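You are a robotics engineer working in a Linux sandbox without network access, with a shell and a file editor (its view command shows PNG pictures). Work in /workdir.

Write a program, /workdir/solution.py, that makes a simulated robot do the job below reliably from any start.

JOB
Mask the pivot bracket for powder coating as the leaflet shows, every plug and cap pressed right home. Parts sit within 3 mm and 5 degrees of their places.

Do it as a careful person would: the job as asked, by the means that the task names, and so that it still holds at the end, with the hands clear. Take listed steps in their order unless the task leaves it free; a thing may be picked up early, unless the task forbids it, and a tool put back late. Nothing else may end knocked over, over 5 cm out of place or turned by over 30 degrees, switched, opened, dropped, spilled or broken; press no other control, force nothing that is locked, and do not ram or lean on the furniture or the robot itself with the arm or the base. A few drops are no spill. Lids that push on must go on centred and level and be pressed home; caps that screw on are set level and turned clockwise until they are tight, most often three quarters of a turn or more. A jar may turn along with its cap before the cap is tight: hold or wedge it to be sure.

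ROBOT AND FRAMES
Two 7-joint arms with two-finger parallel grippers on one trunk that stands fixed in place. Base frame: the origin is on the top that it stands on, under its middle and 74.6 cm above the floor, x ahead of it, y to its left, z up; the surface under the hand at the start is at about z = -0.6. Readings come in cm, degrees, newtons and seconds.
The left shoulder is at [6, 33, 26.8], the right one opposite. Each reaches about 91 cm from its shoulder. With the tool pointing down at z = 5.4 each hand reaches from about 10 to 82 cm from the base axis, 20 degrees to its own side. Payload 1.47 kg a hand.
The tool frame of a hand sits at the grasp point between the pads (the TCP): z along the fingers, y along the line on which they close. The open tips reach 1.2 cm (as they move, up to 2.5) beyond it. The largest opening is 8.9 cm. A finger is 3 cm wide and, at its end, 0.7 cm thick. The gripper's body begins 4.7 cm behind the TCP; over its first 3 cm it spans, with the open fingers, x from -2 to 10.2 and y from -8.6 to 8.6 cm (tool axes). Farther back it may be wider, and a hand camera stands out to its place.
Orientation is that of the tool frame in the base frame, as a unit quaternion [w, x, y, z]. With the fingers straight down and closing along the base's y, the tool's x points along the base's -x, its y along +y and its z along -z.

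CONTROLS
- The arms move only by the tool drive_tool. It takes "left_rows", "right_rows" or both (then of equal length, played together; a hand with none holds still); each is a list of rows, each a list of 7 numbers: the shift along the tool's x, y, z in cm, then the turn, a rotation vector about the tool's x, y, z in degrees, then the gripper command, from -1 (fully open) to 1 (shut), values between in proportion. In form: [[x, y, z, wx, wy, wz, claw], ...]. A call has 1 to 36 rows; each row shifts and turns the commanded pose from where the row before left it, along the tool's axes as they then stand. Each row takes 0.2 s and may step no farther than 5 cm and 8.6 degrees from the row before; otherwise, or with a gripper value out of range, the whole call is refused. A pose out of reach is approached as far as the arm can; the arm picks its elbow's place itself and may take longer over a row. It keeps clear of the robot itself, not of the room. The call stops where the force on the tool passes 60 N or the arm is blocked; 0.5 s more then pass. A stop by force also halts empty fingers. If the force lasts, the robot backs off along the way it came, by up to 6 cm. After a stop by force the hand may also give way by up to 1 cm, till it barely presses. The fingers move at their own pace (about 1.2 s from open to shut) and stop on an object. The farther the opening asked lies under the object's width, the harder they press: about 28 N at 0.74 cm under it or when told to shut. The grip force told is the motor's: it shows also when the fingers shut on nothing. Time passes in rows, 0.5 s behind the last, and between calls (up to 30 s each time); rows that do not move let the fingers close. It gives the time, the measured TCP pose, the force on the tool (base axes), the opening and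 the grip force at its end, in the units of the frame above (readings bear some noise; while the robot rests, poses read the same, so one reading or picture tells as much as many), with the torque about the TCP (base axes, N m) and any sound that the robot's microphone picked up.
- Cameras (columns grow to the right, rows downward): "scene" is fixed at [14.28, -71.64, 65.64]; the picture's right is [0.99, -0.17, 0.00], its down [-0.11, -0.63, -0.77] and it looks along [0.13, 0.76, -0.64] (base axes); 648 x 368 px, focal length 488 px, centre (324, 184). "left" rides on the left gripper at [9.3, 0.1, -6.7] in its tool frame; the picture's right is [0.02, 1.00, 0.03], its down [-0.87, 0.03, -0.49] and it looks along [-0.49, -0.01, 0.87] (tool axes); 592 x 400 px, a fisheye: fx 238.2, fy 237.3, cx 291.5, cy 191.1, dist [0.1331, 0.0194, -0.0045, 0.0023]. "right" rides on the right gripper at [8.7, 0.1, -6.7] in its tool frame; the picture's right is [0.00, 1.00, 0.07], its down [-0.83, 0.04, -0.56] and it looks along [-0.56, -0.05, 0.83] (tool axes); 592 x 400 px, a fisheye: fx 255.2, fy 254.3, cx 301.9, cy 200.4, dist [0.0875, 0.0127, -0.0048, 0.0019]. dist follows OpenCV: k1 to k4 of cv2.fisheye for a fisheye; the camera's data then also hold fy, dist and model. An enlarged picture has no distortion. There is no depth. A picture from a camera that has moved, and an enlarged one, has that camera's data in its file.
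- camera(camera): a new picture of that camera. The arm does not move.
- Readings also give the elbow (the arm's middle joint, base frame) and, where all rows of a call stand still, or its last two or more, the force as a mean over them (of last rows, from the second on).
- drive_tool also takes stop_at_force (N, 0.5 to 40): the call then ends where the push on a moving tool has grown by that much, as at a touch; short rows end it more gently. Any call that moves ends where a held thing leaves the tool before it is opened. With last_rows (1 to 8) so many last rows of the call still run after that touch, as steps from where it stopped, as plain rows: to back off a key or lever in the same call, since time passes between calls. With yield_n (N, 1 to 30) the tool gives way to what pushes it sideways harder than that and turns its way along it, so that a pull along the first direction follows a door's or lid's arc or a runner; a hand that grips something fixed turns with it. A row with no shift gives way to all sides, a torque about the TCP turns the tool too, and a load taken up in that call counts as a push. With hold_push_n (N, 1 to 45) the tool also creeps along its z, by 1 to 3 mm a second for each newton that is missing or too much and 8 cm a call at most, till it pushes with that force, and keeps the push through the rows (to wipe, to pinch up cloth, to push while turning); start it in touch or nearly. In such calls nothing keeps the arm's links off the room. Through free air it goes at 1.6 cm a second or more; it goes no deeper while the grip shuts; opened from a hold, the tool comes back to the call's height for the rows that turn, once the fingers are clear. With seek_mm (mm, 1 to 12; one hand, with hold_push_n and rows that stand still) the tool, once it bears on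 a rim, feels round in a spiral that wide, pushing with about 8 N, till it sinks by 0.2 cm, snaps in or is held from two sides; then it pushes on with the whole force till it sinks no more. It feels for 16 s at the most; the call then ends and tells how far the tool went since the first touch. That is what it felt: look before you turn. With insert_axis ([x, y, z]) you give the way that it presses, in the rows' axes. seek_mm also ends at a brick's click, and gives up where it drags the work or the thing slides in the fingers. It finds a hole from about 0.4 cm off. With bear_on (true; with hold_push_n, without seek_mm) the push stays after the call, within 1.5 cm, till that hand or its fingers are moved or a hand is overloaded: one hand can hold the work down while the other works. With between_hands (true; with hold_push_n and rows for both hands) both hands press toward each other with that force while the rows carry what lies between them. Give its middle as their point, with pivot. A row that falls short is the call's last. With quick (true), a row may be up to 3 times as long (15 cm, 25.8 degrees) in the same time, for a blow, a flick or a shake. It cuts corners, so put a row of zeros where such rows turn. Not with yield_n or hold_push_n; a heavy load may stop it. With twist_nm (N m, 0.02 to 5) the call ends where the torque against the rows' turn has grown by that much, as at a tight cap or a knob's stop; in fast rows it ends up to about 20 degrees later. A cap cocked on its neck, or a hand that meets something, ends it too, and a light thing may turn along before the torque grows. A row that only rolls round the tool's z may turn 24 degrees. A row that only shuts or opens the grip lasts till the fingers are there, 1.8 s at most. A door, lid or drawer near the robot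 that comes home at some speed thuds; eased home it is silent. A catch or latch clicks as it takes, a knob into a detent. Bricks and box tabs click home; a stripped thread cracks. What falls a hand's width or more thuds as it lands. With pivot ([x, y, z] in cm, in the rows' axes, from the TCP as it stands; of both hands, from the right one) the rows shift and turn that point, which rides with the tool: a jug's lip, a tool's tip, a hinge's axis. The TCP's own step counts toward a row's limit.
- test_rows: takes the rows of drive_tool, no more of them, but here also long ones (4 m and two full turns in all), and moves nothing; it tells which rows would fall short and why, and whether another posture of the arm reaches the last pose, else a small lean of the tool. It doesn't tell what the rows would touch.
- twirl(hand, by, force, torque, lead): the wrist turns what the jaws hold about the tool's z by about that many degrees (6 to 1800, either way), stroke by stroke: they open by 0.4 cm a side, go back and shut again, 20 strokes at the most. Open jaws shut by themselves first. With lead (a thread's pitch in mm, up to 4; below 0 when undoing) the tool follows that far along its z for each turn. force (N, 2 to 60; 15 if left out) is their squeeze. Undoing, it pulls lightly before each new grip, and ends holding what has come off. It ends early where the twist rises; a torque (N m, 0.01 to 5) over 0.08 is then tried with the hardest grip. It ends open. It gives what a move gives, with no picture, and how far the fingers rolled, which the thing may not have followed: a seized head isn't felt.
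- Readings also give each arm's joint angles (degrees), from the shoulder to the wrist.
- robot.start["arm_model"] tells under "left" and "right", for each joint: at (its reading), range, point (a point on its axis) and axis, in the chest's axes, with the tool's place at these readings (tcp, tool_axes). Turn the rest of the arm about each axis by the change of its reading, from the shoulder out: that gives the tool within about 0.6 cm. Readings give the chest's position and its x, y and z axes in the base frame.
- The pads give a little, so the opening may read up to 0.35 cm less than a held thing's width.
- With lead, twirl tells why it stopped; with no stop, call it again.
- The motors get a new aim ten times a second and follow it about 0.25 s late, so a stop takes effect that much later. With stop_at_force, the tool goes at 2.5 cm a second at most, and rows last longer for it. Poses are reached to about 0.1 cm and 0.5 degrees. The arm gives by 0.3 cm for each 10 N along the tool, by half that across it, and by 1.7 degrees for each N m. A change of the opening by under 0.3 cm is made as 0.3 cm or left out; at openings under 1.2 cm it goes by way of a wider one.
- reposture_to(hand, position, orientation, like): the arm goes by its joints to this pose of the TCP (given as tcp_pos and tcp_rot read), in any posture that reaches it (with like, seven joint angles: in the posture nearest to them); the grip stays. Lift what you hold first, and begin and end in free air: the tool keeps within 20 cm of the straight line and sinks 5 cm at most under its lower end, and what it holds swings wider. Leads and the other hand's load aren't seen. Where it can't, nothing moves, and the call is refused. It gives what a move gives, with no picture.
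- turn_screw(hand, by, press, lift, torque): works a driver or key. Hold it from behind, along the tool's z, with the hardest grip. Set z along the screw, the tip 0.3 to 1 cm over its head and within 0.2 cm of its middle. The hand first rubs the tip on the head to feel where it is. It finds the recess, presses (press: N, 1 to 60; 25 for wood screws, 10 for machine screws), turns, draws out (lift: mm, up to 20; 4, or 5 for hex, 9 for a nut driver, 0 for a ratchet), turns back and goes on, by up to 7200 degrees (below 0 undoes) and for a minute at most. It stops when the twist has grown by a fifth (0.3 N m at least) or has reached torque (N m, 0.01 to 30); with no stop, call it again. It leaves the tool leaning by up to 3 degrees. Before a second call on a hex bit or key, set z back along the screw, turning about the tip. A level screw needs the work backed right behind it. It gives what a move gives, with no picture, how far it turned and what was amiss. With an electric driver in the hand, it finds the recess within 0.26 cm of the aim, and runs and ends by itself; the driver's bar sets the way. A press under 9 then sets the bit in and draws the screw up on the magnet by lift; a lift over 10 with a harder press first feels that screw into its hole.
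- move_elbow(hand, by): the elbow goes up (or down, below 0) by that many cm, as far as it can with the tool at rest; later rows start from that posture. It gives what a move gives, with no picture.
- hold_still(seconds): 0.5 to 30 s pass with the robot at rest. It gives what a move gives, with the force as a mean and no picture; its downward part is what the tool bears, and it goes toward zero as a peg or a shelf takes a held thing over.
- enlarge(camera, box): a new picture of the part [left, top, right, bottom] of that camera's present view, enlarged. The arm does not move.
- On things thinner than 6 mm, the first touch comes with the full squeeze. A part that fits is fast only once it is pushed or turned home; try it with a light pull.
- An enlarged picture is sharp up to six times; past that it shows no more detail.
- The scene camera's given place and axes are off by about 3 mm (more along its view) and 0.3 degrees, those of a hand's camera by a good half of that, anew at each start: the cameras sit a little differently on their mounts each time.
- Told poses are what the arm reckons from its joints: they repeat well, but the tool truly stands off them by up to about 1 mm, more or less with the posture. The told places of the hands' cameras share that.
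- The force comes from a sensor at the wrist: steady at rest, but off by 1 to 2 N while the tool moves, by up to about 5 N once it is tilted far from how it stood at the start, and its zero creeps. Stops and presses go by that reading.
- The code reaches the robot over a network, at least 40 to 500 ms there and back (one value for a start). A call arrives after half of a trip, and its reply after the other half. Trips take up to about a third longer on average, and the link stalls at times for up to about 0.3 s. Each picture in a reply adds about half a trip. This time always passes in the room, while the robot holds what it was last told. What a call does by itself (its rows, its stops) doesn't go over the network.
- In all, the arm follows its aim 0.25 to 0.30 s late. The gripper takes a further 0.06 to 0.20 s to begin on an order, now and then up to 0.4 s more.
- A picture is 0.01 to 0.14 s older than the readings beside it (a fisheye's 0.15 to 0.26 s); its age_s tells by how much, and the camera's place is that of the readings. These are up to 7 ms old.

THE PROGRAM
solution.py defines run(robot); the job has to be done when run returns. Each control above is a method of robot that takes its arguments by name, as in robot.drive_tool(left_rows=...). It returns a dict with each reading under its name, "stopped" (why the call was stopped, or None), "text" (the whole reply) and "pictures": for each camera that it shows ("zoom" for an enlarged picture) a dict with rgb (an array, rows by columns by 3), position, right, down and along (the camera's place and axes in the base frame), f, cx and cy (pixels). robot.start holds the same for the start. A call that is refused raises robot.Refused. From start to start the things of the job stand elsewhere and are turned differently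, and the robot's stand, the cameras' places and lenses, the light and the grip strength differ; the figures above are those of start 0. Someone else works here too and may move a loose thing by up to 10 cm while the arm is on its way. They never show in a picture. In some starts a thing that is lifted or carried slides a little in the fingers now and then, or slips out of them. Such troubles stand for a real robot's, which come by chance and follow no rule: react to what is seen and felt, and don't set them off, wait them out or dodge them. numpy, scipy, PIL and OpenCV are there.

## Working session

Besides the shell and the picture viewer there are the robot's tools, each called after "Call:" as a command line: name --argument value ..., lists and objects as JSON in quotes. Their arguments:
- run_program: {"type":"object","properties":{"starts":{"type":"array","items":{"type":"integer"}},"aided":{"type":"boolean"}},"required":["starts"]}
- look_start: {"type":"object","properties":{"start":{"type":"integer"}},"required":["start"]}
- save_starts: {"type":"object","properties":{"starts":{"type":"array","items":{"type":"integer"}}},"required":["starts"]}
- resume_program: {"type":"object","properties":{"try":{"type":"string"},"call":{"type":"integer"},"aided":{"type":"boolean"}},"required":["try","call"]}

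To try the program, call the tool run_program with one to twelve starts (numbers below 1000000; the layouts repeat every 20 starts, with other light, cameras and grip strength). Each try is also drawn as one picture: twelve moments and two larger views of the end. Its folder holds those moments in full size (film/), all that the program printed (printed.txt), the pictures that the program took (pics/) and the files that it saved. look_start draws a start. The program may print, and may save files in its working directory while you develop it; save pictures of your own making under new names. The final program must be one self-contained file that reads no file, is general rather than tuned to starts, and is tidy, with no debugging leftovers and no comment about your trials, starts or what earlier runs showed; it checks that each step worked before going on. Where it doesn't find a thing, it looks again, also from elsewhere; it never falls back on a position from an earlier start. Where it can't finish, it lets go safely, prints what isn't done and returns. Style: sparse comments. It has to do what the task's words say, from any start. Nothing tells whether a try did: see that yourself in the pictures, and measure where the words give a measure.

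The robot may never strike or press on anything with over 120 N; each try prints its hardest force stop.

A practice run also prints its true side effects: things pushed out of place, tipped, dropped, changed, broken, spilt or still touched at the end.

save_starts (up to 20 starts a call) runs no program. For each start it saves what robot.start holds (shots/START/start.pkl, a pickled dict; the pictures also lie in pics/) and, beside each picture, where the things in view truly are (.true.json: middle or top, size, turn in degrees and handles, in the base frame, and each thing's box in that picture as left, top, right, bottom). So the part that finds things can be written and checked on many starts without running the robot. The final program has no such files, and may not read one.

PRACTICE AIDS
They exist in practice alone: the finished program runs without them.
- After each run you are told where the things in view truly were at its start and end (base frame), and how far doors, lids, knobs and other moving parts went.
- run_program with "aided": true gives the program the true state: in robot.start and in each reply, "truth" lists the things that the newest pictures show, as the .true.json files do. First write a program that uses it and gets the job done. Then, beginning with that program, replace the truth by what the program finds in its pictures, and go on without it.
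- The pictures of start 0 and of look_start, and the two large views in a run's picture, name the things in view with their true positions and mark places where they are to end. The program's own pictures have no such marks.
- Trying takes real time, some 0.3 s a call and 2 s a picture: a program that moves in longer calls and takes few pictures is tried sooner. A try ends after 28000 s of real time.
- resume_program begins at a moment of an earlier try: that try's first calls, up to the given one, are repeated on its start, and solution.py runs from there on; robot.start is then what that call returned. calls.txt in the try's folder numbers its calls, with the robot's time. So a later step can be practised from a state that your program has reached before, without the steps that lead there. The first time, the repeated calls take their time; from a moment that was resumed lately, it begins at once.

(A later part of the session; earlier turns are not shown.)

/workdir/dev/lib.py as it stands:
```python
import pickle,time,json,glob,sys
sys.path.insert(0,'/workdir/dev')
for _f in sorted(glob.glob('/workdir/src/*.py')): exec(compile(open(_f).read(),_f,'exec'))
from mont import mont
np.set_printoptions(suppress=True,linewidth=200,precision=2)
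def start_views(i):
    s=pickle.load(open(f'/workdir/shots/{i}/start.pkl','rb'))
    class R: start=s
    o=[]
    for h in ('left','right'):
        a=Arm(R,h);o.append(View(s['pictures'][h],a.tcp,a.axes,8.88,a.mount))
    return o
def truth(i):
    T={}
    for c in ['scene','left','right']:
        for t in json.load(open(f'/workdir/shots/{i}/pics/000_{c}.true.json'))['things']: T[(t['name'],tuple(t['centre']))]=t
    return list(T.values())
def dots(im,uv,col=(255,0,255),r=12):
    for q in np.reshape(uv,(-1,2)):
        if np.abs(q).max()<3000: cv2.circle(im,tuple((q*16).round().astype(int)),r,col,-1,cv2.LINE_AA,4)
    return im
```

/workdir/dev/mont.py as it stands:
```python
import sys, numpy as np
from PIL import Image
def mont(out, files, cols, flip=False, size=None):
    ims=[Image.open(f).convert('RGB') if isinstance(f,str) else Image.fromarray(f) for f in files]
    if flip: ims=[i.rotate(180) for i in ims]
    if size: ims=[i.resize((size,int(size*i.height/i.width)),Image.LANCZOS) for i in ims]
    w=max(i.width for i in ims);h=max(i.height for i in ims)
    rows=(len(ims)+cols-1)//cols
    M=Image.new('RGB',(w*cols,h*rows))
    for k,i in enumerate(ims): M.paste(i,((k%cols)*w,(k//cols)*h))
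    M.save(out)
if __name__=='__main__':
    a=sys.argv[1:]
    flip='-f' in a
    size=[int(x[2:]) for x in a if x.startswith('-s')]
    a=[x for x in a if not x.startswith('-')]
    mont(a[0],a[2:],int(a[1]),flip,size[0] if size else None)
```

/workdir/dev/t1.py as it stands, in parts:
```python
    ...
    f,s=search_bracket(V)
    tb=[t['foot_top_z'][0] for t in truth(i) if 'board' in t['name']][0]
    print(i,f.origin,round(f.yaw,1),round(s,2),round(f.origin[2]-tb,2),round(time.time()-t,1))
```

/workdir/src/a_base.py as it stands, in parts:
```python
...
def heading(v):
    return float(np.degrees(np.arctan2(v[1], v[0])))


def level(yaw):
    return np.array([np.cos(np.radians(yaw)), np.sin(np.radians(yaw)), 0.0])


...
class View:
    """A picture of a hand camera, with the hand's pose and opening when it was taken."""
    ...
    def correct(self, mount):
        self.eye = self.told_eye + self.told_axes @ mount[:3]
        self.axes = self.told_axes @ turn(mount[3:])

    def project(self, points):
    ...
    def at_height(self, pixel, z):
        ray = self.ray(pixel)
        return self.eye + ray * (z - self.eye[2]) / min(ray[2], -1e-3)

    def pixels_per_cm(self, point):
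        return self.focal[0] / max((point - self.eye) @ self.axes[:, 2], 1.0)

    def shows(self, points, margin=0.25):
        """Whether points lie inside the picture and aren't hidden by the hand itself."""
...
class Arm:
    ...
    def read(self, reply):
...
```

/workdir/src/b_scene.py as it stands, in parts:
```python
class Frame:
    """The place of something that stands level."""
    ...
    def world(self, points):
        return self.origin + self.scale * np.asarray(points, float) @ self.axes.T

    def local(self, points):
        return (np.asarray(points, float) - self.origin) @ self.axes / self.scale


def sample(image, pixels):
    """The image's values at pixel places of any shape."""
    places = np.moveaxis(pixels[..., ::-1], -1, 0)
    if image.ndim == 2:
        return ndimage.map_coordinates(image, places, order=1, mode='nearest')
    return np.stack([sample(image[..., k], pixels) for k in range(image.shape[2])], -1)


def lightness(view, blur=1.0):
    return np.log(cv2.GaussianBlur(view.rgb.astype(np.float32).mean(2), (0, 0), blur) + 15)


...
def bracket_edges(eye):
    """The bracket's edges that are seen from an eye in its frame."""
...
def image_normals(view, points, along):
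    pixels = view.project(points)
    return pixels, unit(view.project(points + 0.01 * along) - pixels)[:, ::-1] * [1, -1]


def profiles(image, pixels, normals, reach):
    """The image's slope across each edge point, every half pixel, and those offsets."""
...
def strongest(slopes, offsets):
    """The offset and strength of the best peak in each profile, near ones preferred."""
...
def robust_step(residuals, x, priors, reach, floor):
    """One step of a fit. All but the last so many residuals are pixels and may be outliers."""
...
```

Call:
run_program --starts '[0,1,2,4,5,7,9,13,16,17]' --aided true

```text
start 0: the program ran to its end; ended at 123 s after 90 calls; force stops 0; side effects: none; picture: runs/007_start0/film.png
truly, at the start (base frame, cm): medium masking plug middle [30.1, 33.5, 1.7], turned 82.0 degrees; medium masking plug middle [33.2, 29.0, 1.7], turned 137.0 degrees; large masking plug middle [40.1, 40.7, 1.1], turned 110.0 degrees; small masking plug middle [22.5, 35.0, 1.7], turned -147.0 degrees; small masking plug middle [25.6, 30.5, 1.7], turned 156.0 degrees; small masking plug middle [28.7, 25.9, 1.7], turned -22.0 degrees; small masking plug middle [17.9, 31.9, 1.7], turned 41.0 degrees; small masking plug middle [21.0, 27.4, 1.7], turned -6.0 degrees; thin masking cap middle [30.6, -23.7, 2.6], turned -138.0 degrees; thin masking cap middle [30.9, -29.2, 1.9], turned 174.0 degrees; thin masking cap middle [24.3, -28.7, 2.6], turned -19.0 degrees; thin masking cap middle [26.9, -31.5, 2.6], turned 11.0 degrees; wide masking cap middle [29.0, -18.7, 2.9], turned -9.0 degrees; wide masking cap middle [20.5, -24.3, 2.2], turned -49.0 degrees; leaflet middle [60.2, 1.0, 12.7], turned -81.0 degrees; plug board middle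 [25.6, 30.5, 0.3], turned -56.0 degrees
truly, at the end (base frame, cm): medium masking plug middle [30.1, 33.5, 1.7], turned 82.0 degrees; medium masking plug middle [33.2, 29.0, 1.7], turned 137.0 degrees; large masking plug middle [40.1, 40.7, 1.1], turned 110.0 degrees; small masking plug middle [22.5, 35.0, 1.7], turned -147.0 degrees; small masking plug middle [25.6, 30.5, 1.7], turned 156.0 degrees; small masking plug middle [28.7, 25.9, 1.7], turned -22.0 degrees; small masking plug middle [17.9, 31.9, 1.7], turned 41.0 degrees; small masking plug middle [21.0, 27.4, 1.7], turned -6.0 degrees; thin masking cap middle [30.6, -23.7, 2.6], turned -138.0 degrees; thin masking cap middle [30.9, -29.2, 1.9], turned 174.0 degrees; thin masking cap middle [24.3, -28.7, 2.6], turned -19.0 degrees; thin masking cap middle [26.9, -31.5, 2.6], turned 11.0 degrees; wide masking cap middle [29.0, -18.7, 2.9], turned -9.0 degrees; wide masking cap middle [20.5, -24.3, 2.2], turned -49.0 degrees; plug board middle [25.6, 30.5, 0.3], turned -56.0 degrees; peg board middle [26.4, -26.4, 0.8], turned -70.0 degrees

start 1: the program ran to its end; ended at 127 s after 94 calls; force stops 0; side effects: none; picture: runs/007_start1/film.png
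truly, at the start (base frame, cm): medium masking plug middle [28.4, 11.1, 2.1], turned 80.0 degrees; medium masking plug middle [24.9, 6.8, 2.1], turned -95.0 degrees; large masking plug middle [40.4, 26.1, 1.5], turned 86.0 degrees; small masking plug middle [27.5, 18.8, 2.1], turned -177.0 degrees; small masking plug middle [24.1, 14.5, 2.1], turned -68.0 degrees; small masking plug middle [20.6, 10.2, 2.1], turned -52.0 degrees; small masking plug middle [23.2, 22.2, 2.1], turned 113.0 degrees; small masking plug middle [19.8, 17.9, 2.1], turned 79.0 degrees; thin masking cap middle [35.9, -40.0, 2.3], turned 158.0 degrees; thin masking cap middle [32.9, -45.8, 3.0], turned -84.0 degrees; thin masking cap middle [27.2, -39.5, 2.3], turned -140.0 degrees; thin masking cap middle [28.0, -47.8, 3.0], turned -75.0 degrees; wide masking cap middle [32.6, -37.3, 3.3], turned 150.0 degrees; wide masking cap middle [29.6, -36.0, 3.3], turned 168.0 degrees; peg board middle [31.0, -41.1, 1.3], turned -89.0 degrees; plug board middle [24.1, 14.5, 0.8], turned -129.0 degrees
truly, at the end (base frame, cm): medium masking plug middle [28.4, 11.1, 2.1], turned 80.0 degrees; medium masking plug middle [24.9, 6.8, 2.1], turned -95.0 degrees; large masking plug middle [40.4, 26.1, 1.5], turned 86.0 degrees; small masking plug middle [27.5, 18.8, 2.1], turned -177.0 degrees; small masking plug middle [24.1, 14.5, 2.1], turned -68.0 degrees; small masking plug middle [20.6, 10.2, 2.1], turned -52.0 degrees; small masking plug middle [23.2, 22.2, 2.1], turned 113.0 degrees; small masking plug middle [19.8, 17.9, 2.1], turned 79.0 degrees; thin masking cap middle [35.9, -40.0, 2.3], turned 158.0 degrees; thin masking cap middle [32.9, -45.8, 3.0], turned -84.0 degrees; thin masking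 cap middle [27.2, -39.5, 2.3], turned -140.0 degrees; thin masking cap middle [28.0, -47.8, 3.0], turned -75.0 degrees; wide masking cap middle [32.6, -37.3, 3.3], turned 150.0 degrees; wide masking cap middle [29.6, -36.0, 3.3], turned 168.0 degrees; peg board middle [31.0, -41.1, 1.3], turned -89.0 degrees; plug board middle [24.1, 14.5, 0.8], turned -129.0 degrees

start 2: the program ran to its end; ended at 120 s after 104 calls; force stops 0; side effects: none; picture: runs/007_start2/film.png
truly, at the start (base frame, cm): medium masking plug middle [40.8, 27.5, 1.9], turned 128.0 degrees; medium masking plug middle [46.5, 15.1, 0.7], turned 106.0 degrees; large masking plug middle [54.1, 26.9, 1.3], turned -19.0 degrees; small masking plug middle [35.0, 32.7, 1.9], turned 58.0 degrees; small masking plug middle [35.3, 27.2, 1.9], turned -13.0 degrees; small masking plug middle [35.6, 21.7, 1.9], turned -176.0 degrees; small masking plug middle [39.0, 39.9, 0.4], turned 88.0 degrees; small masking plug middle [29.8, 26.8, 1.9], turned 97.0 degrees; thin masking cap middle [26.9, -35.5, 2.1], turned -109.0 degrees; thin masking cap middle [30.6, -39.5, 2.1], turned 162.0 degrees; thin masking cap middle [22.7, -31.2, 2.8], turned 96.0 degrees; thin masking cap middle [20.5, -37.4, 2.1], turned 47.0 degrees; wide masking cap middle [29.1, -30.5, 2.4], turned 22.0 degrees; wide masking cap middle [26.9, -27.1, 3.1], turned -109.0 degrees; leaflet middle [58.0, -14.5, 12.9], turned -100.0 degrees; plug board middle [35.3, 27.2, 0.5], turned -86.0 degrees
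truly, at the end (base frame, cm): medium masking plug middle [40.8, 27.5, 1.9], turned 128.0 degrees; medium masking plug middle [46.5, 15.1, 0.7], turned 106.0 degrees; large masking plug middle [54.1, 26.9, 1.3], turned -19.0 degrees; small masking plug middle [35.0, 32.7, 1.9], turned 58.0 degrees; small masking plug middle [35.3, 27.2, 1.9], turned -13.0 degrees; small masking plug middle [35.6, 21.7, 1.9], turned -176.0 degrees; small masking plug middle [39.0, 39.9, 0.4], turned 88.0 degrees; small masking plug middle [29.8, 26.8, 1.9], turned 97.0 degrees; thin masking cap middle [26.9, -35.5, 2.1], turned -109.0 degrees; thin masking cap middle [30.6, -39.5, 2.1], turned 162.0 degrees; thin masking cap middle [22.7, -31.2, 2.8], turned 96.0 degrees; thin masking cap middle [20.5, -37.4, 2.1], turned 47.0 degrees; wide masking cap middle [29.1, -30.5, 2.4], turned 22.0 degrees; wide masking cap middle [26.9, -27.1, 3.1], turned -109.0 degrees; peg board middle [26.7, -33.3, 1.0], turned -100.0 degrees; plug board middle [35.3, 27.2, 0.5], turned -86.0 degrees

start 4: the program ran to its end; ended at 102 s after 89 calls; force stops 0; side effects: none; picture: runs/007_start4/film.png
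truly, at the start (base frame, cm): medium masking plug middle [26.9, 12.2, 2.1], turned 5.0 degrees; medium masking plug middle [27.3, 6.7, 2.1], turned 157.0 degrees; large masking plug middle [35.9, 30.5, 1.5], turned -144.0 degrees; small masking plug middle [21.0, 17.2, 2.1], turned -145.0 degrees; small masking plug middle [21.4, 11.8, 2.1], turned 66.0 degrees; small masking plug middle [21.8, 6.3, 2.1], turned 80.0 degrees; small masking plug middle [15.5, 16.8, 2.1], turned -60.0 degrees; small masking plug middle [15.9, 11.4, 2.1], turned -175.0 degrees; thin masking cap middle [28.6, -41.7, 3.0], turned -31.0 degrees; thin masking cap middle [42.6, -42.6, 0.5], turned -147.0 degrees; thin masking cap middle [24.8, -41.2, 3.0], turned -176.0 degrees; thin masking cap middle [20.7, -48.2, 3.0], turned -46.0 degrees; wide masking cap middle [27.9, -37.5, 3.3], turned -39.0 degrees; wide masking cap middle [22.6, -37.4, 3.3], turned 9.0 degrees; leaflet middle [60.9, -21.6, 13.1], turned -94.0 degrees; plug board middle [21.4, 11.8, 0.8], turned -86.0 degrees
truly, at the end (base frame, cm): medium masking plug middle [26.9, 12.2, 2.1], turned 5.0 degrees; medium masking plug middle [27.3, 6.7, 2.1], turned 157.0 degrees; large masking plug middle [35.9, 30.5, 1.5], turned -144.0 degrees; small masking plug middle [21.0, 17.2, 2.1], turned -145.0 degrees; small masking plug middle [21.4, 11.8, 2.1], turned 66.0 degrees; small masking plug middle [21.8, 6.3, 2.1], turned 80.0 degrees; small masking plug middle [15.5, 16.8, 2.1], turned -60.0 degrees; small masking plug middle [15.9, 11.4, 2.1], turned -175.0 degrees; thin masking cap middle [28.6, -41.7, 3.0], turned -31.0 degrees; thin masking cap middle [42.6, -42.6, 0.5], turned -147.0 degrees; thin masking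 cap middle [24.8, -41.2, 3.0], turned -176.0 degrees; thin masking cap middle [20.7, -48.2, 3.0], turned -46.0 degrees; wide masking cap middle [27.9, -37.5, 3.3], turned -39.0 degrees; wide masking cap middle [22.6, -37.4, 3.3], turned 9.0 degrees; peg board middle [25.9, -42.5, 1.3], turned -101.0 degrees; leaflet middle [60.9, -21.6, 13.1], turned -94.0 degrees

start 5: the program ran to its end; ended at 123 s after 102 calls; force stops 0; side effects: none; picture: runs/007_start5/film.png
truly, at the start (base frame, cm): medium masking plug middle [43.6, 19.3, 1.9], turned 6.0 degrees; medium masking plug middle [45.2, 9.7, 0.7], turned 53.0 degrees; large masking plug middle [44.1, 24.8, 1.9], turned 31.0 degrees; small masking plug middle [38.6, 25.3, 1.9], turned -142.0 degrees; small masking plug middle [38.1, 19.8, 1.9], turned 41.0 degrees; small masking plug middle [27.8, 11.0, 0.5], turned -41.0 degrees; small masking plug middle [28.2, 34.1, 0.5], turned -175.0 degrees; small masking plug middle [32.6, 20.2, 1.9], turned 39.0 degrees; thin masking cap middle [32.0, -38.5, 0.3], turned -107.0 degrees; thin masking cap middle [23.9, -41.4, 2.8], turned -115.0 degrees; thin masking cap middle [21.1, -37.0, 2.8], turned 131.0 degrees; thin masking cap middle [17.4, -38.1, 2.8], turned 93.0 degrees; wide masking cap middle [27.2, -33.7, 3.1], turned -103.0 degrees; wide masking cap middle [25.7, -29.2, 3.1], turned 9.0 degrees; plug board middle [38.1, 19.8, 0.6], turned -95.0 degrees; leaflet middle [60.3, -5.1, 12.9], turned -92.0 degrees
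truly, at the end (base frame, cm): medium masking plug middle [43.6, 19.3, 1.9], turned 6.0 degrees; medium masking plug middle [45.2, 9.7, 0.7], turned 53.0 degrees; large masking plug middle [44.1, 24.8, 1.9], turned 31.0 degrees; small masking plug middle [38.6, 25.3, 1.9], turned -142.0 degrees; small masking plug middle [38.1, 19.8, 1.9], turned 41.0 degrees; small masking plug middle [27.8, 11.0, 0.5], turned -41.0 degrees; small masking plug middle [28.2, 34.1, 0.5], turned -175.0 degrees; small masking plug middle [32.6, 20.2, 1.9], turned 39.0 degrees; thin masking cap middle [32.0, -38.5, 0.3], turned -107.0 degrees; thin masking cap middle [23.9, -41.4, 2.8], turned -115.0 degrees; thin masking cap middle [21.1, -37.0, 2.8], turned 131.0 degrees; thin masking cap middle [17.4, -38.1, 2.8], turned 93.0 degrees; wide masking cap middle [27.2, -33.7, 3.1], turned -103.0 degrees; wide masking cap middle [25.7, -29.2, 3.1], turned 9.0 degrees; peg board middle [24.0, -36.8, 1.1], turned -126.0 degrees; plug board middle [38.1, 19.8, 0.6], turned -95.0 degrees

start 7: the program ran to its end; ended at 122 s after 98 calls; force stops 0; side effects: none; picture: runs/007_start7/film.png
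truly, at the start (base frame, cm): medium masking plug middle [25.6, 13.5, 1.5], turned 0.0 degrees; medium masking plug middle [24.9, 8.0, 1.5], turned 59.0 degrees; large masking plug middle [30.8, 21.1, 0.9], turned -136.0 degrees; small masking plug middle [20.8, 19.6, 1.5], turned -179.0 degrees; small masking plug middle [20.1, 14.2, 1.5], turned -175.0 degrees; small masking plug middle [19.4, 8.7, 1.5], turned 172.0 degrees; small masking plug middle [23.4, 35.0, 0.1], turned 90.0 degrees; small masking plug middle [14.6, 14.8, 1.5], turned -155.0 degrees; thin masking cap middle [42.1, -37.9, 2.4], turned -7.0 degrees; thin masking cap middle [43.4, -43.0, 2.4], turned 13.0 degrees; thin masking cap middle [35.0, -39.0, 1.7], turned 121.0 degrees; thin masking cap middle [35.4, -43.9, 1.7], turned 38.0 degrees; wide masking cap middle [41.5, -28.8, 2.7], turned 14.0 degrees; wide masking cap middle [34.7, -32.0, 2.7], turned 175.0 degrees; peg board middle [38.9, -36.7, 0.7], turned -77.0 degrees; plug board middle [20.1, 14.2, 0.2], turned -97.0 degrees
truly, at the end (base frame, cm): medium masking plug middle [25.6, 13.5, 1.5], turned 0.0 degrees; medium masking plug middle [24.9, 8.0, 1.5], turned 59.0 degrees; large masking plug middle [30.8, 21.1, 0.9], turned -136.0 degrees; small masking plug middle [20.8, 19.6, 1.5], turned -179.0 degrees; small masking plug middle [20.1, 14.2, 1.5], turned -175.0 degrees; small masking plug middle [19.4, 8.7, 1.5], turned 172.0 degrees; small masking plug middle [23.4, 35.0, 0.1], turned 90.0 degrees; small masking plug middle [14.6, 14.8, 1.5], turned -155.0 degrees; thin masking cap middle [42.1, -37.9, 2.4], turned -7.0 degrees; thin masking cap middle [43.4, -43.0, 2.4], turned 13.0 degrees; thin masking cap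 middle [35.0, -39.0, 1.7], turned 121.0 degrees; thin masking cap middle [35.4, -43.9, 1.7], turned 38.0 degrees; wide masking cap middle [41.5, -28.8, 2.7], turned 14.0 degrees; wide masking cap middle [34.7, -32.0, 2.7], turned 175.0 degrees; peg board middle [38.9, -36.7, 0.7], turned -77.0 degrees; offcuts tub middle [56.0, 50.2, 3.9], turned -104.0 degrees

start 9: the program ran to its end; ended at 118 s after 105 calls; force stops 0; side effects: none; picture: runs/007_start9/film.png
truly, at the start (base frame, cm): medium masking plug middle [26.8, 25.4, 1.7], turned 25.0 degrees; medium masking plug middle [29.9, 20.9, 1.7], turned 120.0 degrees; large masking plug middle [23.7, 30.0, 1.7], turned 81.0 degrees; small masking plug middle [19.2, 26.9, 1.7], turned -7.0 degrees; small masking plug middle [22.3, 22.3, 1.7], turned -105.0 degrees; small masking plug middle [25.4, 17.8, 1.7], turned 2.0 degrees; small masking plug middle [5.0, 11.0, 0.2], turned 127.0 degrees; small masking plug middle [17.8, 19.2, 1.7], turned -142.0 degrees; thin masking cap middle [42.7, -42.0, 2.6], turned 139.0 degrees; thin masking cap middle [41.8, -46.4, 2.6], turned 165.0 degrees; thin masking cap middle [39.1, -41.9, 1.9], turned -34.0 degrees; thin masking cap middle [36.5, -45.4, 2.6], turned 13.0 degrees; wide masking cap middle [47.2, -36.2, 2.9], turned -67.0 degrees; wide masking cap middle [40.0, -34.0, 2.2], turned -35.0 degrees; leaflet middle [59.5, 3.8, 12.7], turned -62.0 degrees; plug board middle [22.3, 22.3, 0.3], turned -56.0 degrees
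truly, at the end (base frame, cm): medium masking plug middle [26.8, 25.4, 1.7], turned 25.0 degrees; medium masking plug middle [29.9, 20.9, 1.7], turned 120.0 degrees; large masking plug middle [23.7, 30.0, 1.7], turned 81.0 degrees; small masking plug middle [19.2, 26.9, 1.7], turned -7.0 degrees; small masking plug middle [22.3, 22.3, 1.7], turned -105.0 degrees; small masking plug middle [25.4, 17.8, 1.7], turned 2.0 degrees; small masking plug middle [5.0, 11.0, 0.2], turned 127.0 degrees; small masking plug middle [17.8, 19.2, 1.7], turned -142.0 degrees; thin masking cap middle [42.7, -42.0, 2.6], turned 139.0 degrees; thin masking cap middle [41.8, -46.4, 2.6], turned 165.0 degrees; thin masking cap middle [39.1, -41.9, 1.9], turned -34.0 degrees; thin masking cap middle [36.5, -45.4, 2.6], turned 13.0 degrees; wide masking cap middle [47.2, -36.2, 2.9], turned -67.0 degrees; wide masking cap middle [40.0, -34.0, 2.2], turned -35.0 degrees; offcuts tub middle [38.1, 50.7, 4.4], turned -58.0 degrees; peg board middle [42.5, -40.3, 0.8], turned -110.0 degrees

start 13: the program ran to its end; ended at 113 s after 99 calls; force stops 0; side effects: none; picture: runs/007_start13/film.png
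truly, at the start (base frame, cm): medium masking plug middle [28.4, 21.5, 1.3], turned 123.0 degrees; medium masking plug middle [33.1, 18.6, 1.3], turned 61.0 degrees; large masking plug middle [23.7, 24.3, 1.3], turned 70.0 degrees; small masking plug middle [20.8, 19.7, 1.3], turned 17.0 degrees; small masking plug middle [25.5, 16.8, 1.3], turned 9.0 degrees; small masking plug middle [30.2, 13.9, 1.3], turned 106.0 degrees; small masking plug middle [18.4, 28.1, -0.1], turned 55.0 degrees; small masking plug middle [22.6, 12.1, 1.3], turned -42.0 degrees; thin masking cap middle [40.1, -35.8, 1.5], turned -97.0 degrees; thin masking cap middle [46.6, -37.6, 2.2], turned -125.0 degrees; thin masking cap middle [35.3, -39.9, 2.2], turned 127.0 degrees; thin masking cap middle [38.6, -43.1, 2.2], turned -65.0 degrees; wide masking cap middle [37.5, -32.9, 2.5], turned 51.0 degrees; wide masking cap middle [34.0, -35.4, 2.5], turned 37.0 degrees; leaflet middle [57.4, -5.2, 12.3], turned -68.0 degrees; peg board middle [39.9, -37.5, 0.5], turned -48.0 degrees
truly, at the end (base frame, cm): medium masking plug middle [28.4, 21.5, 1.3], turned 123.0 degrees; medium masking plug middle [33.1, 18.6, 1.3], turned 61.0 degrees; large masking plug middle [23.7, 24.3, 1.3], turned 70.0 degrees; small masking plug middle [20.8, 19.7, 1.3], turned 17.0 degrees; small masking plug middle [25.5, 16.8, 1.3], turned 9.0 degrees; small masking plug middle [30.2, 13.9, 1.3], turned 106.0 degrees; small masking plug middle [18.4, 28.1, -0.1], turned 55.0 degrees; small masking plug middle [22.6, 12.1, 1.3], turned -42.0 degrees; thin masking cap middle [40.1, -35.8, 1.5], turned -97.0 degrees; thin masking cap middle [46.6, -37.6, 2.2], turned -125.0 degrees; thin masking cap middle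 [35.3, -39.9, 2.2], turned 127.0 degrees; thin masking cap middle [38.6, -43.1, 2.2], turned -65.0 degrees; wide masking cap middle [37.5, -32.9, 2.5], turned 51.0 degrees; wide masking cap middle [34.0, -35.4, 2.5], turned 37.0 degrees; offcuts tub middle [30.5, 47.2, 3.9], turned -46.0 degrees; peg board middle [39.9, -37.5, 0.5], turned -48.0 degrees

start 16: the program ran to its end; ended at 100 s after 93 calls; force stops 0; side effects: none; picture: runs/007_start16/film.png
truly, at the start (base frame, cm): medium masking plug middle [50.6, 34.6, 2.0], turned 107.0 degrees; medium masking plug middle [51.8, 29.2, 2.0], turned 92.0 degrees; large masking plug middle [49.4, 39.9, 2.0], turned -33.0 degrees; small masking plug middle [44.1, 38.7, 2.0], turned -59.0 degrees; small masking plug middle [45.3, 33.3, 2.0], turned 67.0 degrees; small masking plug middle [46.5, 28.0, 2.0], turned -141.0 degrees; small masking plug middle [38.7, 37.5, 2.0], turned -51.0 degrees; small masking plug middle [39.9, 32.1, 2.0], turned -95.0 degrees; thin masking cap middle [26.6, -17.1, 2.9], turned 30.0 degrees; thin masking cap middle [42.7, -29.0, 0.4], turned -18.0 degrees; thin masking cap middle [19.3, -20.5, 2.9], turned 103.0 degrees; thin masking cap middle [19.6, -25.1, 2.2], turned 136.0 degrees; wide masking cap middle [26.7, -13.5, 2.5], turned -121.0 degrees; wide masking cap middle [19.1, -11.4, 3.2], turned -50.0 degrees; plug board middle [45.3, 33.3, 0.6], turned -77.0 degrees; offcuts tub middle [65.6, 55.2, 4.6], turned -85.0 degrees
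truly, at the end (base frame, cm): medium masking plug middle [50.6, 34.6, 2.0], turned 107.0 degrees; medium masking plug middle [51.8, 29.2, 2.0], turned 92.0 degrees; large masking plug middle [49.4, 39.9, 2.0], turned -33.0 degrees; small masking plug middle [44.1, 38.7, 2.0], turned -59.0 degrees; small masking plug middle [45.3, 33.3, 2.0], turned 67.0 degrees; small masking plug middle [46.5, 28.0, 2.0], turned -141.0 degrees; small masking plug middle [38.7, 37.5, 2.0], turned -51.0 degrees; small masking plug middle [39.9, 32.1, 2.0], turned -95.0 degrees; thin masking cap middle [26.6, -17.1, 2.9], turned 30.0 degrees; thin masking cap middle [42.7, -29.0, 0.4], turned -18.0 degrees; thin masking cap middle [19.3, -20.5, 2.9], turned 103.0 degrees; thin masking cap middle [19.6, -25.1, 2.2], turned 136.0 degrees; wide masking cap middle [26.7, -13.5, 2.5], turned -121.0 degrees; wide masking cap middle [19.1, -11.4, 3.2], turned -50.0 degrees; plug board middle [45.3, 33.3, 0.6], turned -77.0 degrees; peg board middle [22.7, -18.4, 1.1], turned -83.0 degrees

start 17: the program ran to its end; ended at 114 s after 103 calls; force stops 0; side effects: none; picture: runs/007_start17/film.png
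truly, at the start (base frame, cm): medium masking plug middle [26.6, 15.6, 1.4], turned -135.0 degrees; medium masking plug middle [52.4, 9.9, 0.2], turned 177.0 degrees; large masking plug middle [53.7, 26.7, 0.8], turned 64.0 degrees; small masking plug middle [21.1, 21.1, 1.4], turned 140.0 degrees; small masking plug middle [21.1, 15.6, 1.4], turned -125.0 degrees; small masking plug middle [42.0, 11.9, 0.0], turned 83.0 degrees; small masking plug middle [26.1, 32.5, 0.0], turned 69.0 degrees; small masking plug middle [15.6, 15.7, 1.4], turned 163.0 degrees; thin masking cap middle [32.6, -38.5, 2.3], turned 98.0 degrees; thin masking cap middle [34.9, -44.2, 2.3], turned 133.0 degrees; thin masking cap middle [27.9, -37.0, 2.3], turned -113.0 degrees; thin masking cap middle [28.0, -43.6, 2.3], turned 138.0 degrees; wide masking cap middle [33.0, -34.1, 2.6], turned 82.0 degrees; wide masking cap middle [29.0, -32.1, 2.6], turned 127.0 degrees; leaflet middle [61.3, -15.8, 12.4], turned -73.0 degrees; peg board middle [31.4, -38.3, 0.6], turned -80.0 degrees
truly, at the end (base frame, cm): medium masking plug middle [26.6, 15.6, 1.4], turned -135.0 degrees; medium masking plug middle [52.4, 9.9, 0.2], turned 177.0 degrees; large masking plug middle [53.7, 26.7, 0.8], turned 64.0 degrees; small masking plug middle [21.1, 21.1, 1.4], turned 140.0 degrees; small masking plug middle [21.1, 15.6, 1.4], turned -125.0 degrees; small masking plug middle [42.0, 11.9, 0.0], turned 83.0 degrees; small masking plug middle [26.1, 32.5, 0.0], turned 69.0 degrees; small masking plug middle [15.6, 15.7, 1.4], turned 163.0 degrees; thin masking cap middle [32.6, -38.5, 2.3], turned 98.0 degrees; thin masking cap middle [34.9, -44.2, 2.3], turned 133.0 degrees; thin masking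 cap middle [27.9, -37.0, 2.3], turned -113.0 degrees; thin masking cap middle [28.0, -43.6, 2.3], turned 138.0 degrees; wide masking cap middle [33.0, -34.1, 2.6], turned 82.0 degrees; wide masking cap middle [29.0, -32.1, 2.6], turned 127.0 degrees; peg board middle [31.4, -38.3, 0.6], turned -80.0 degrees; offcuts tub middle [56.9, 48.2, 4.1], turned -69.0 degrees
```

```bash
cd /workdir; for i in 0 1 2 4 5 7 9 13 16 17; do echo == $i; grep -E "fit|blocked" runs/007_start$i/out.txt | cut -c1-170; done; cat >> dev/lib.py <<'EOF'
S10=[0,1,2,4,5,7,9,13,16,17]
def load(i,run='007'):
    log,T,M=pickle.load(open(f'/workdir/runs/{run}_start{i}/log.pkl','rb'));V=[]
    for d in log:
        v=View.__new__(View);v.__dict__.update(d);v.correct(M[d['hand']=='right']);V.append(v)
    return V,T
EOF
cd dev; python3 -c "
from lib import *
V,T=load(2)
def prof(v):
    t=v.t;c=np.array(t['centre']);a=level(t['yaw']+90);b=np.cross(Z,a)
    xs=np.arange(-2.2,2.2,.01);ys=np.arange(-1.6,1.6,.01);Xs,Ys=np.meshgrid(xs,ys)
    return v.rgb
ims=[v.rgb for v in V if v.tag=='top' and (v.t['tilt']>0)]
ims=[ims[k] for k in (0,1,2,5)]+[v.rgb for v in V if v.tag=='near' and v.t['tilt']==0][:4]
mont('a.png',ims,4,size=420)
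"
```

```text
== 0
fit [35.92  1.37  2.1 ] 3.12 0.9974 [ 0.12  0.14 -0.01  0.08  0.19  0.1 ] 0.7637474541751528
fit [36.06  1.28  1.83] 2.9 1.0074 [-0.32  0.02  0.11  0.03  0.01  0.04] 0.6427145708582834
== 1
fit [ 40.72 -12.13   2.23] 5.44 0.9934 [ 0.29  0.05 -0.06 -0.01  0.08  0.02] 0.7139959432048681
fit [ 40.74 -12.18   2.25] 5.13 1.0074 [-0.09  0.02  0.09  0.14 -0.07  0.06] 0.8726899383983573
== 2
fit [36.26 -1.61  1.75] -0.89 1.0102 [ 0.    0.02  0.11 -0.02 -0.08 -0.11] 0.8227091633466136
fit [36.23 -1.58  1.93] -0.94 1.0046 [ 0.04  0.04  0.07  0.13 -0.14 -0.06] 0.7678571428571429
== 4
fit [ 36.29 -11.01   2.28] 2.42 1.0021 [-0.08  0.02  0.04 -0.31  0.13 -0.04] 0.8705179282868526
fit [ 36.27 -10.93   2.04] 2.38 1.0021 [-0.01 -0.05  0.02 -0.04 -0.17 -0.08] 0.7889344262295082
== 5
fit [36.09 -8.78  2.01] -9.06 1.0028 [ 0.11  0.07  0.03 -0.1   0.   -0.11] 0.8722109533468559
fit [36.12 -8.77  1.93] -9.21 1.0016 [ 0.    0.04  0.02  0.06 -0.09  0.15] 0.8585858585858586
== 7
fit [41.16 -7.58  1.74] 9.74 0.9929 [ 0.    0.09 -0.07 -0.06  0.01  0.14] 0.7835671342685371
fit [41.13 -7.5   1.6 ] 9.6 1.0065 [ 0.06  0.08  0.07 -0.01  0.06  0.12] 0.840080971659919
== 9
fit [33.33 -7.45  1.72] 30.37 0.9971 [ 0.16 -0.05 -0.04 -0.14 -0.06 -0.11] 0.6865079365079365
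fit [33.38 -7.41  1.66] 30.2 1.0093 [-0.17  0.06  0.12 -0.15  0.11  0.12] 0.694331983805668
== 13
fit [35.03 -9.24  1.34] 35.2 1.0008 [-0.02 -0.05  0.   -0.04  0.1   0.15] 0.8489065606361829
fit [34.98 -9.24  1.43] 35.0 0.9967 [-0.08 -0.11 -0.04 -0.03  0.04  0.  ] 0.718052738336714
== 16
fit [36.26  5.51  2.2 ] 0.4 0.9967 [ 0.13  0.04 -0.04 -0.09 -0.14 -0.08] 0.7658730158730159
fit [36.2   5.43  2.47] 0.25 0.9954 [-0.11 -0.08 -0.04 -0.05  0.1  -0.08] 0.8326612903225806
== 17
fit [35.77 -6.29  1.37] 5.01 0.9995 [ 0.14 -0.2  -0.03 -0.02 -0.24 -0.15] 0.8356997971602435
fit [35.72 -6.4   1.39] 4.85 0.9956 [ 0.    0.07 -0.04  0.09 -0.14  0.11] 0.8511904761904762
```

View /workdir/dev/a.png

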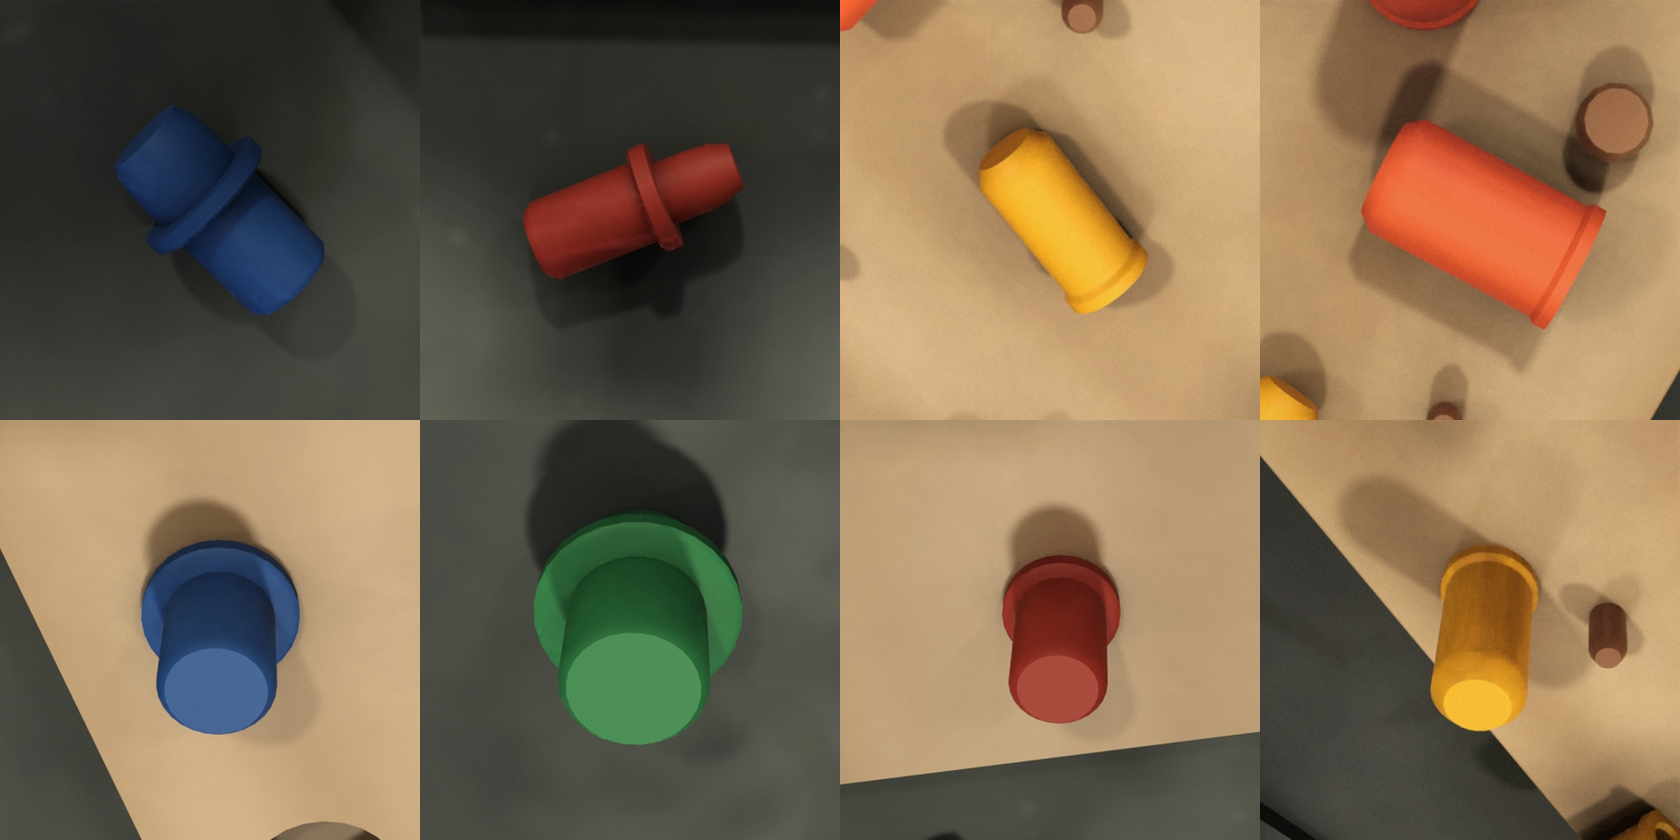

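```bash
cd /workdir/dev && cat > t2.py <<'EOF'
from lib import *
def fitx(views,frame,z):
    images=[lightness(v) for v in views];f0=[v.focal.copy() for v in views];c0=[v.centre.copy() for v in views]
    x=np.r_[frame.origin,frame.yaw,0,np.zeros(6),0,0,0,np.zeros(6*len(views))]
    spread=np.r_[2.0,[0.17]*6,1,1,1,([0.04]*3+[0.06]*3)*len(views)]
    def place(x):
        for v,s,f,c in zip(views,x[14:].reshape(-1,6),f0,c0): v.correct(x[5:11]+s);v.focal=f*(1+x[11]/100);v.centre=c+f*x[12:14]/100
        return Frame(x[:3],x[3],1+x[4]/100)
    def misses(x):
        at=place(x);return [((v.project(at.world(p))-q)*n).sum(1) for v,(p,q,n,_) in zip(views,found)]
    for reach in (.6,.4,.25,.15,.1,.1,.07):
        at,found=place(x),[]
        for view,image in zip(views,images):
            points,along=bracket_edges(at.local(view.eye));seen=view.shows(at.world(points))
            pixels,normals=image_normals(view,at.world(points[seen]),along[seen]@at.axes.T)
            span=max(2,reach*view.pixels_per_cm(at.origin));s,o=profiles(image,pixels,normals,span)
            offset,strength=strongest(np.abs(s),o)
            found.append((points[seen],pixels+offset[:,None]*normals,normals,np.clip(strength/.04-.2,0,1)))
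        x=robust_step(lambda x:np.concatenate([m*f[3] for m,f in zip(misses(x),found)]+[x[4:]/spread,[(x[2]-z)/.04]]),x,len(spread)+1,span,.4)
    return x,np.median(np.abs(np.concatenate(misses(x))))
for i in S10[:7]:
    V,T=load(i);w=open(f'/workdir/runs/007_start{i}/out.txt').read().split('fit')[1].replace('[',' ').replace(']',' ').split()
    f=Frame([float(k) for k in w[:3]],float(w[3]));tb=[t['foot_top_z'][0] for t in T if 'board' in t['name']][0]
    for h in ('left','right'):
        x,m=fitx([v for v in V if v.tag=='br' and v.hand==h],f,tb+2.4)
        print(i,x[:4],'sc',x[4].round(2),'f',x[11:14],x[5:11],'slack',x[14:].reshape(-1,6).std(0),m.round(2))
EOF
python3 t2.py
```

```text
0 [36.    1.37  1.83  3.13] sc 0.49 f [ 0.28 -0.25 -0.15] [ 0.04  0.06 -0.04  0.14  0.14  0.09] slack [0.03 0.05 0.03 0.05 0.03 0.05] 0.34
0 [36.08  1.28  1.8   2.94] sc 0.2 f [ 0.98 -0.12  0.3 ] [-0.29  0.01  0.03 -0.09 -0.05 -0.01] slack [0.01 0.01 0.02 0.02 0.01 0.02] 0.37
1 [ 40.71 -12.13   2.29   5.43] sc -1.52 f [ 0.59 -0.06  0.1 ] [ 0.27  0.05 -0.01 -0.05  0.08  0.03] slack [0.02 0.01 0.03 0.03 0.03 0.03] 0.37
1 [ 40.73 -12.18   2.29   5.14] sc 0.42 f [ 0.44 -0.04  0.09] [-0.09  0.03  0.03  0.1  -0.1   0.05] slack [0.02 0.   0.02 0.02 0.02 0.04] 0.29
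2 [36.2  -1.61  1.97 -0.91] sc -0.14 f [ 0.64 -0.03  0.28] [ 0.03  0.08  0.07 -0.12 -0.08 -0.1 ] slack [0.03 0.01 0.03 0.02 0.02 0.06] 0.35
2 [36.21 -1.58  1.99 -0.96] sc -0.19 f [0.6  0.12 0.3 ] [ 0.05  0.06  0.03  0.04 -0.14 -0.05] slack [0.03 0.04 0.01 0.03 0.03 0.03] 0.36
4 [ 36.28 -11.01   2.3    2.4 ] sc 0.42 f [-0.22 -0.14 -0.23] [-0.1   0.02  0.03 -0.22  0.08 -0.03] slack [0.01 0.02 0.02 0.02 0.04 0.11] 0.32
4 [ 36.21 -10.94   2.27   2.4 ] sc -0.82 f [0.3  0.02 0.07] [-0.03  0.    0.04 -0.06 -0.17 -0.1 ] slack [0.02 0.04 0.03 0.02 0.03 0.04] 0.36
5 [36.07 -8.78  2.09 -9.07] sc -0.39 f [ 0.55 -0.1   0.05] [ 0.1   0.08  0.01 -0.12  0.01 -0.1 ] slack [0.01 0.01 0.01 0.02 0.02 0.04] 0.33
5 [36.07 -8.76  2.08 -9.2 ] sc -0.58 f [0.25 0.03 0.04] [-0.02  0.06  0.04  0.04 -0.09  0.13] slack [0.02 0.02 0.02 0.04 0.03 0.04] 0.31
7 [41.18 -7.57  1.71  9.73] sc -1.14 f [ 0.53 -0.06 -0.  ] [-0.03  0.06 -0.04 -0.07  0.03  0.15] slack [0.01 0.01 0.02 0.01 0.02 0.05] 0.32
7 [41.11 -7.5   1.69  9.64] sc -0.18 f [ 0.79 -0.21  0.15] [ 0.04  0.09  0.02 -0.09 -0.02  0.08] slack [0.01 0.01 0.01 0.02 0.02 0.03] 0.3
9 [33.33 -7.45  1.79 30.36] sc -1.27 f [0.79 0.08 0.2 ] [ 0.15 -0.06 -0.03 -0.21  0.01 -0.08] slack [0.02 0.03 0.05 0.06 0.02 0.07] 0.42
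9 [33.35 -7.43  1.78 30.27] sc -0.15 f [ 1.03 -0.34  0.19] [-0.2   0.06  0.05 -0.25  0.    0.05] slack [0.02 0.04 0.04 0.04 0.02 0.03] 0.37
```

```bash
cd /workdir/dev && sed -e "s/if v.tag=='br' and v.hand==h\]/if v.hand==h and (v.tag=='br' or (v.tag in('tile','wide') and v.shows(f.world(bracket_edges(f.local(v.eye))[0])).mean()>.4))]/" -e "s/2.0,\[0.17\]\*6,1,1,1/2.0,[0.17]*6,1,.001,.001/" -e "s/'slack',x\[14:\].reshape(-1,6).std(0)/len(x[14:])\/\/6/" -e "s/x\[11:14\]/x[11].round(2)/" -e "s/S10\[:7\]/S10/" -e "s/,x\[5:11\],len/,len/" t2.py > t3.py; python3 t3.py
```

```text
0 [35.99  1.37  1.83  3.05] sc 0.21 f 0.26 5 0.34
0 [36.07  1.28  1.8   2.93] sc 0.31 f 0.57 5 0.35
1 [ 40.71 -12.13   2.29   5.42] sc -1.48 f 0.55 4 0.37
1 [ 40.73 -12.18   2.3    5.17] sc 0.09 f 0.28 5 0.26
2 [36.19 -1.61  1.98 -0.92] sc -0.02 f 0.26 5 0.33
2 [36.21 -1.58  1.99 -0.95] sc 0.02 f 0.28 5 0.35
4 [ 36.28 -11.01   2.3    2.38] sc 0.16 f 0.06 4 0.32
4 [ 36.2  -10.94   2.27   2.42] sc -0.39 f 0.21 5 0.34
5 [36.07 -8.78  2.09 -9.08] sc -0.39 f 0.55 4 0.33
5 [36.06 -8.76  2.08 -9.18] sc -0.3 f 0.14 5 0.29
7 [41.18 -7.57  1.71  9.73] sc -1.18 f 0.57 4 0.32
7 [41.11 -7.5   1.69  9.67] sc 0.02 f 0.53 5 0.28
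9 [33.32 -7.45  1.79 30.37] sc -1.08 f 0.63 4 0.43
9 [33.35 -7.44  1.79 30.26] sc 0.18 f 0.42 5 0.37
13 [35.   -9.26  1.48 35.2 ] sc -0.63 f 0.28 4 0.26
13 [34.99 -9.25  1.48 34.99] sc -0.41 f 0.75 5 0.4
16 [36.3   5.5   2.1   0.38] sc -0.34 f 0.6 5 0.32
16 [36.31  5.43  2.14  0.24] sc 0.13 f 0.65 4 0.35
17 [35.71 -6.29  1.58  5.  ] sc -1.18 f 0.5 4 0.29
17 [35.66 -6.41  1.57  4.86] sc -0.56 f 0.24 5 0.32
```

```bash
cd /workdir/dev && cat > t4.py <<'EOF'
from lib import *
V,T=load(2)
ims=[]
L=[v for v in V if v.tag=='top' and v.t['tilt']>0]
for v in [L[k] for k in (0,1,2,5)]:
    t=v.t;c=np.array(t['centre'])
    hsv=cv2.cvtColor(v.rgb,cv2.COLOR_RGB2HSV);lab,_=ndimage.label(hsv[...,1]>140);u=v.project(c).astype(int)
    yy,xx=np.nonzero(lab==lab[u[1],u[0]]);W=np.array([v.at_height(p,c[2]) for p in np.c_[xx,yy][::20]])
    a=np.linalg.svd(W-W.mean(0),full_matrices=False)[2][0];b=np.cross(Z,a);print(t['yaw'],heading(a))
    c=c+b*((W.mean(0)-c)@b)
    xs=np.arange(-2,2,.008);ys=np.arange(-1.4,1.4,.008);Xs,Ys=np.meshgrid(xs,ys)
    im=sample(v.rgb,v.project(c+Xs[...,None]*a+Ys[...,None]*b)).astype(float)
    if 'plug' in t['name']: im=np.clip(im*1.8,0,255)
    im[::25]=im[::25]*.7+76;im[:,::25]=im[:,::25]*.7+76;im[50::125]=255;im[:,::125]=255
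    ims.append(im.astype(np.uint8))
mont('a.png',ims,2)
ims=[]
for i in (0,1,4,7,9,13,16,17):
    V,T=load(i);ims.append([v.rgb for v in V if v.tag=='wide' and 'cap' in v.t['name']][0])
mont('b.png',ims,4,size=380)
EOF
python3 t4.py
```

```text
106.0 -74.6176760327883
88.0 26.695480290591824
-109.0 72.1277891500018
22.0 -7.6528887208082415
```

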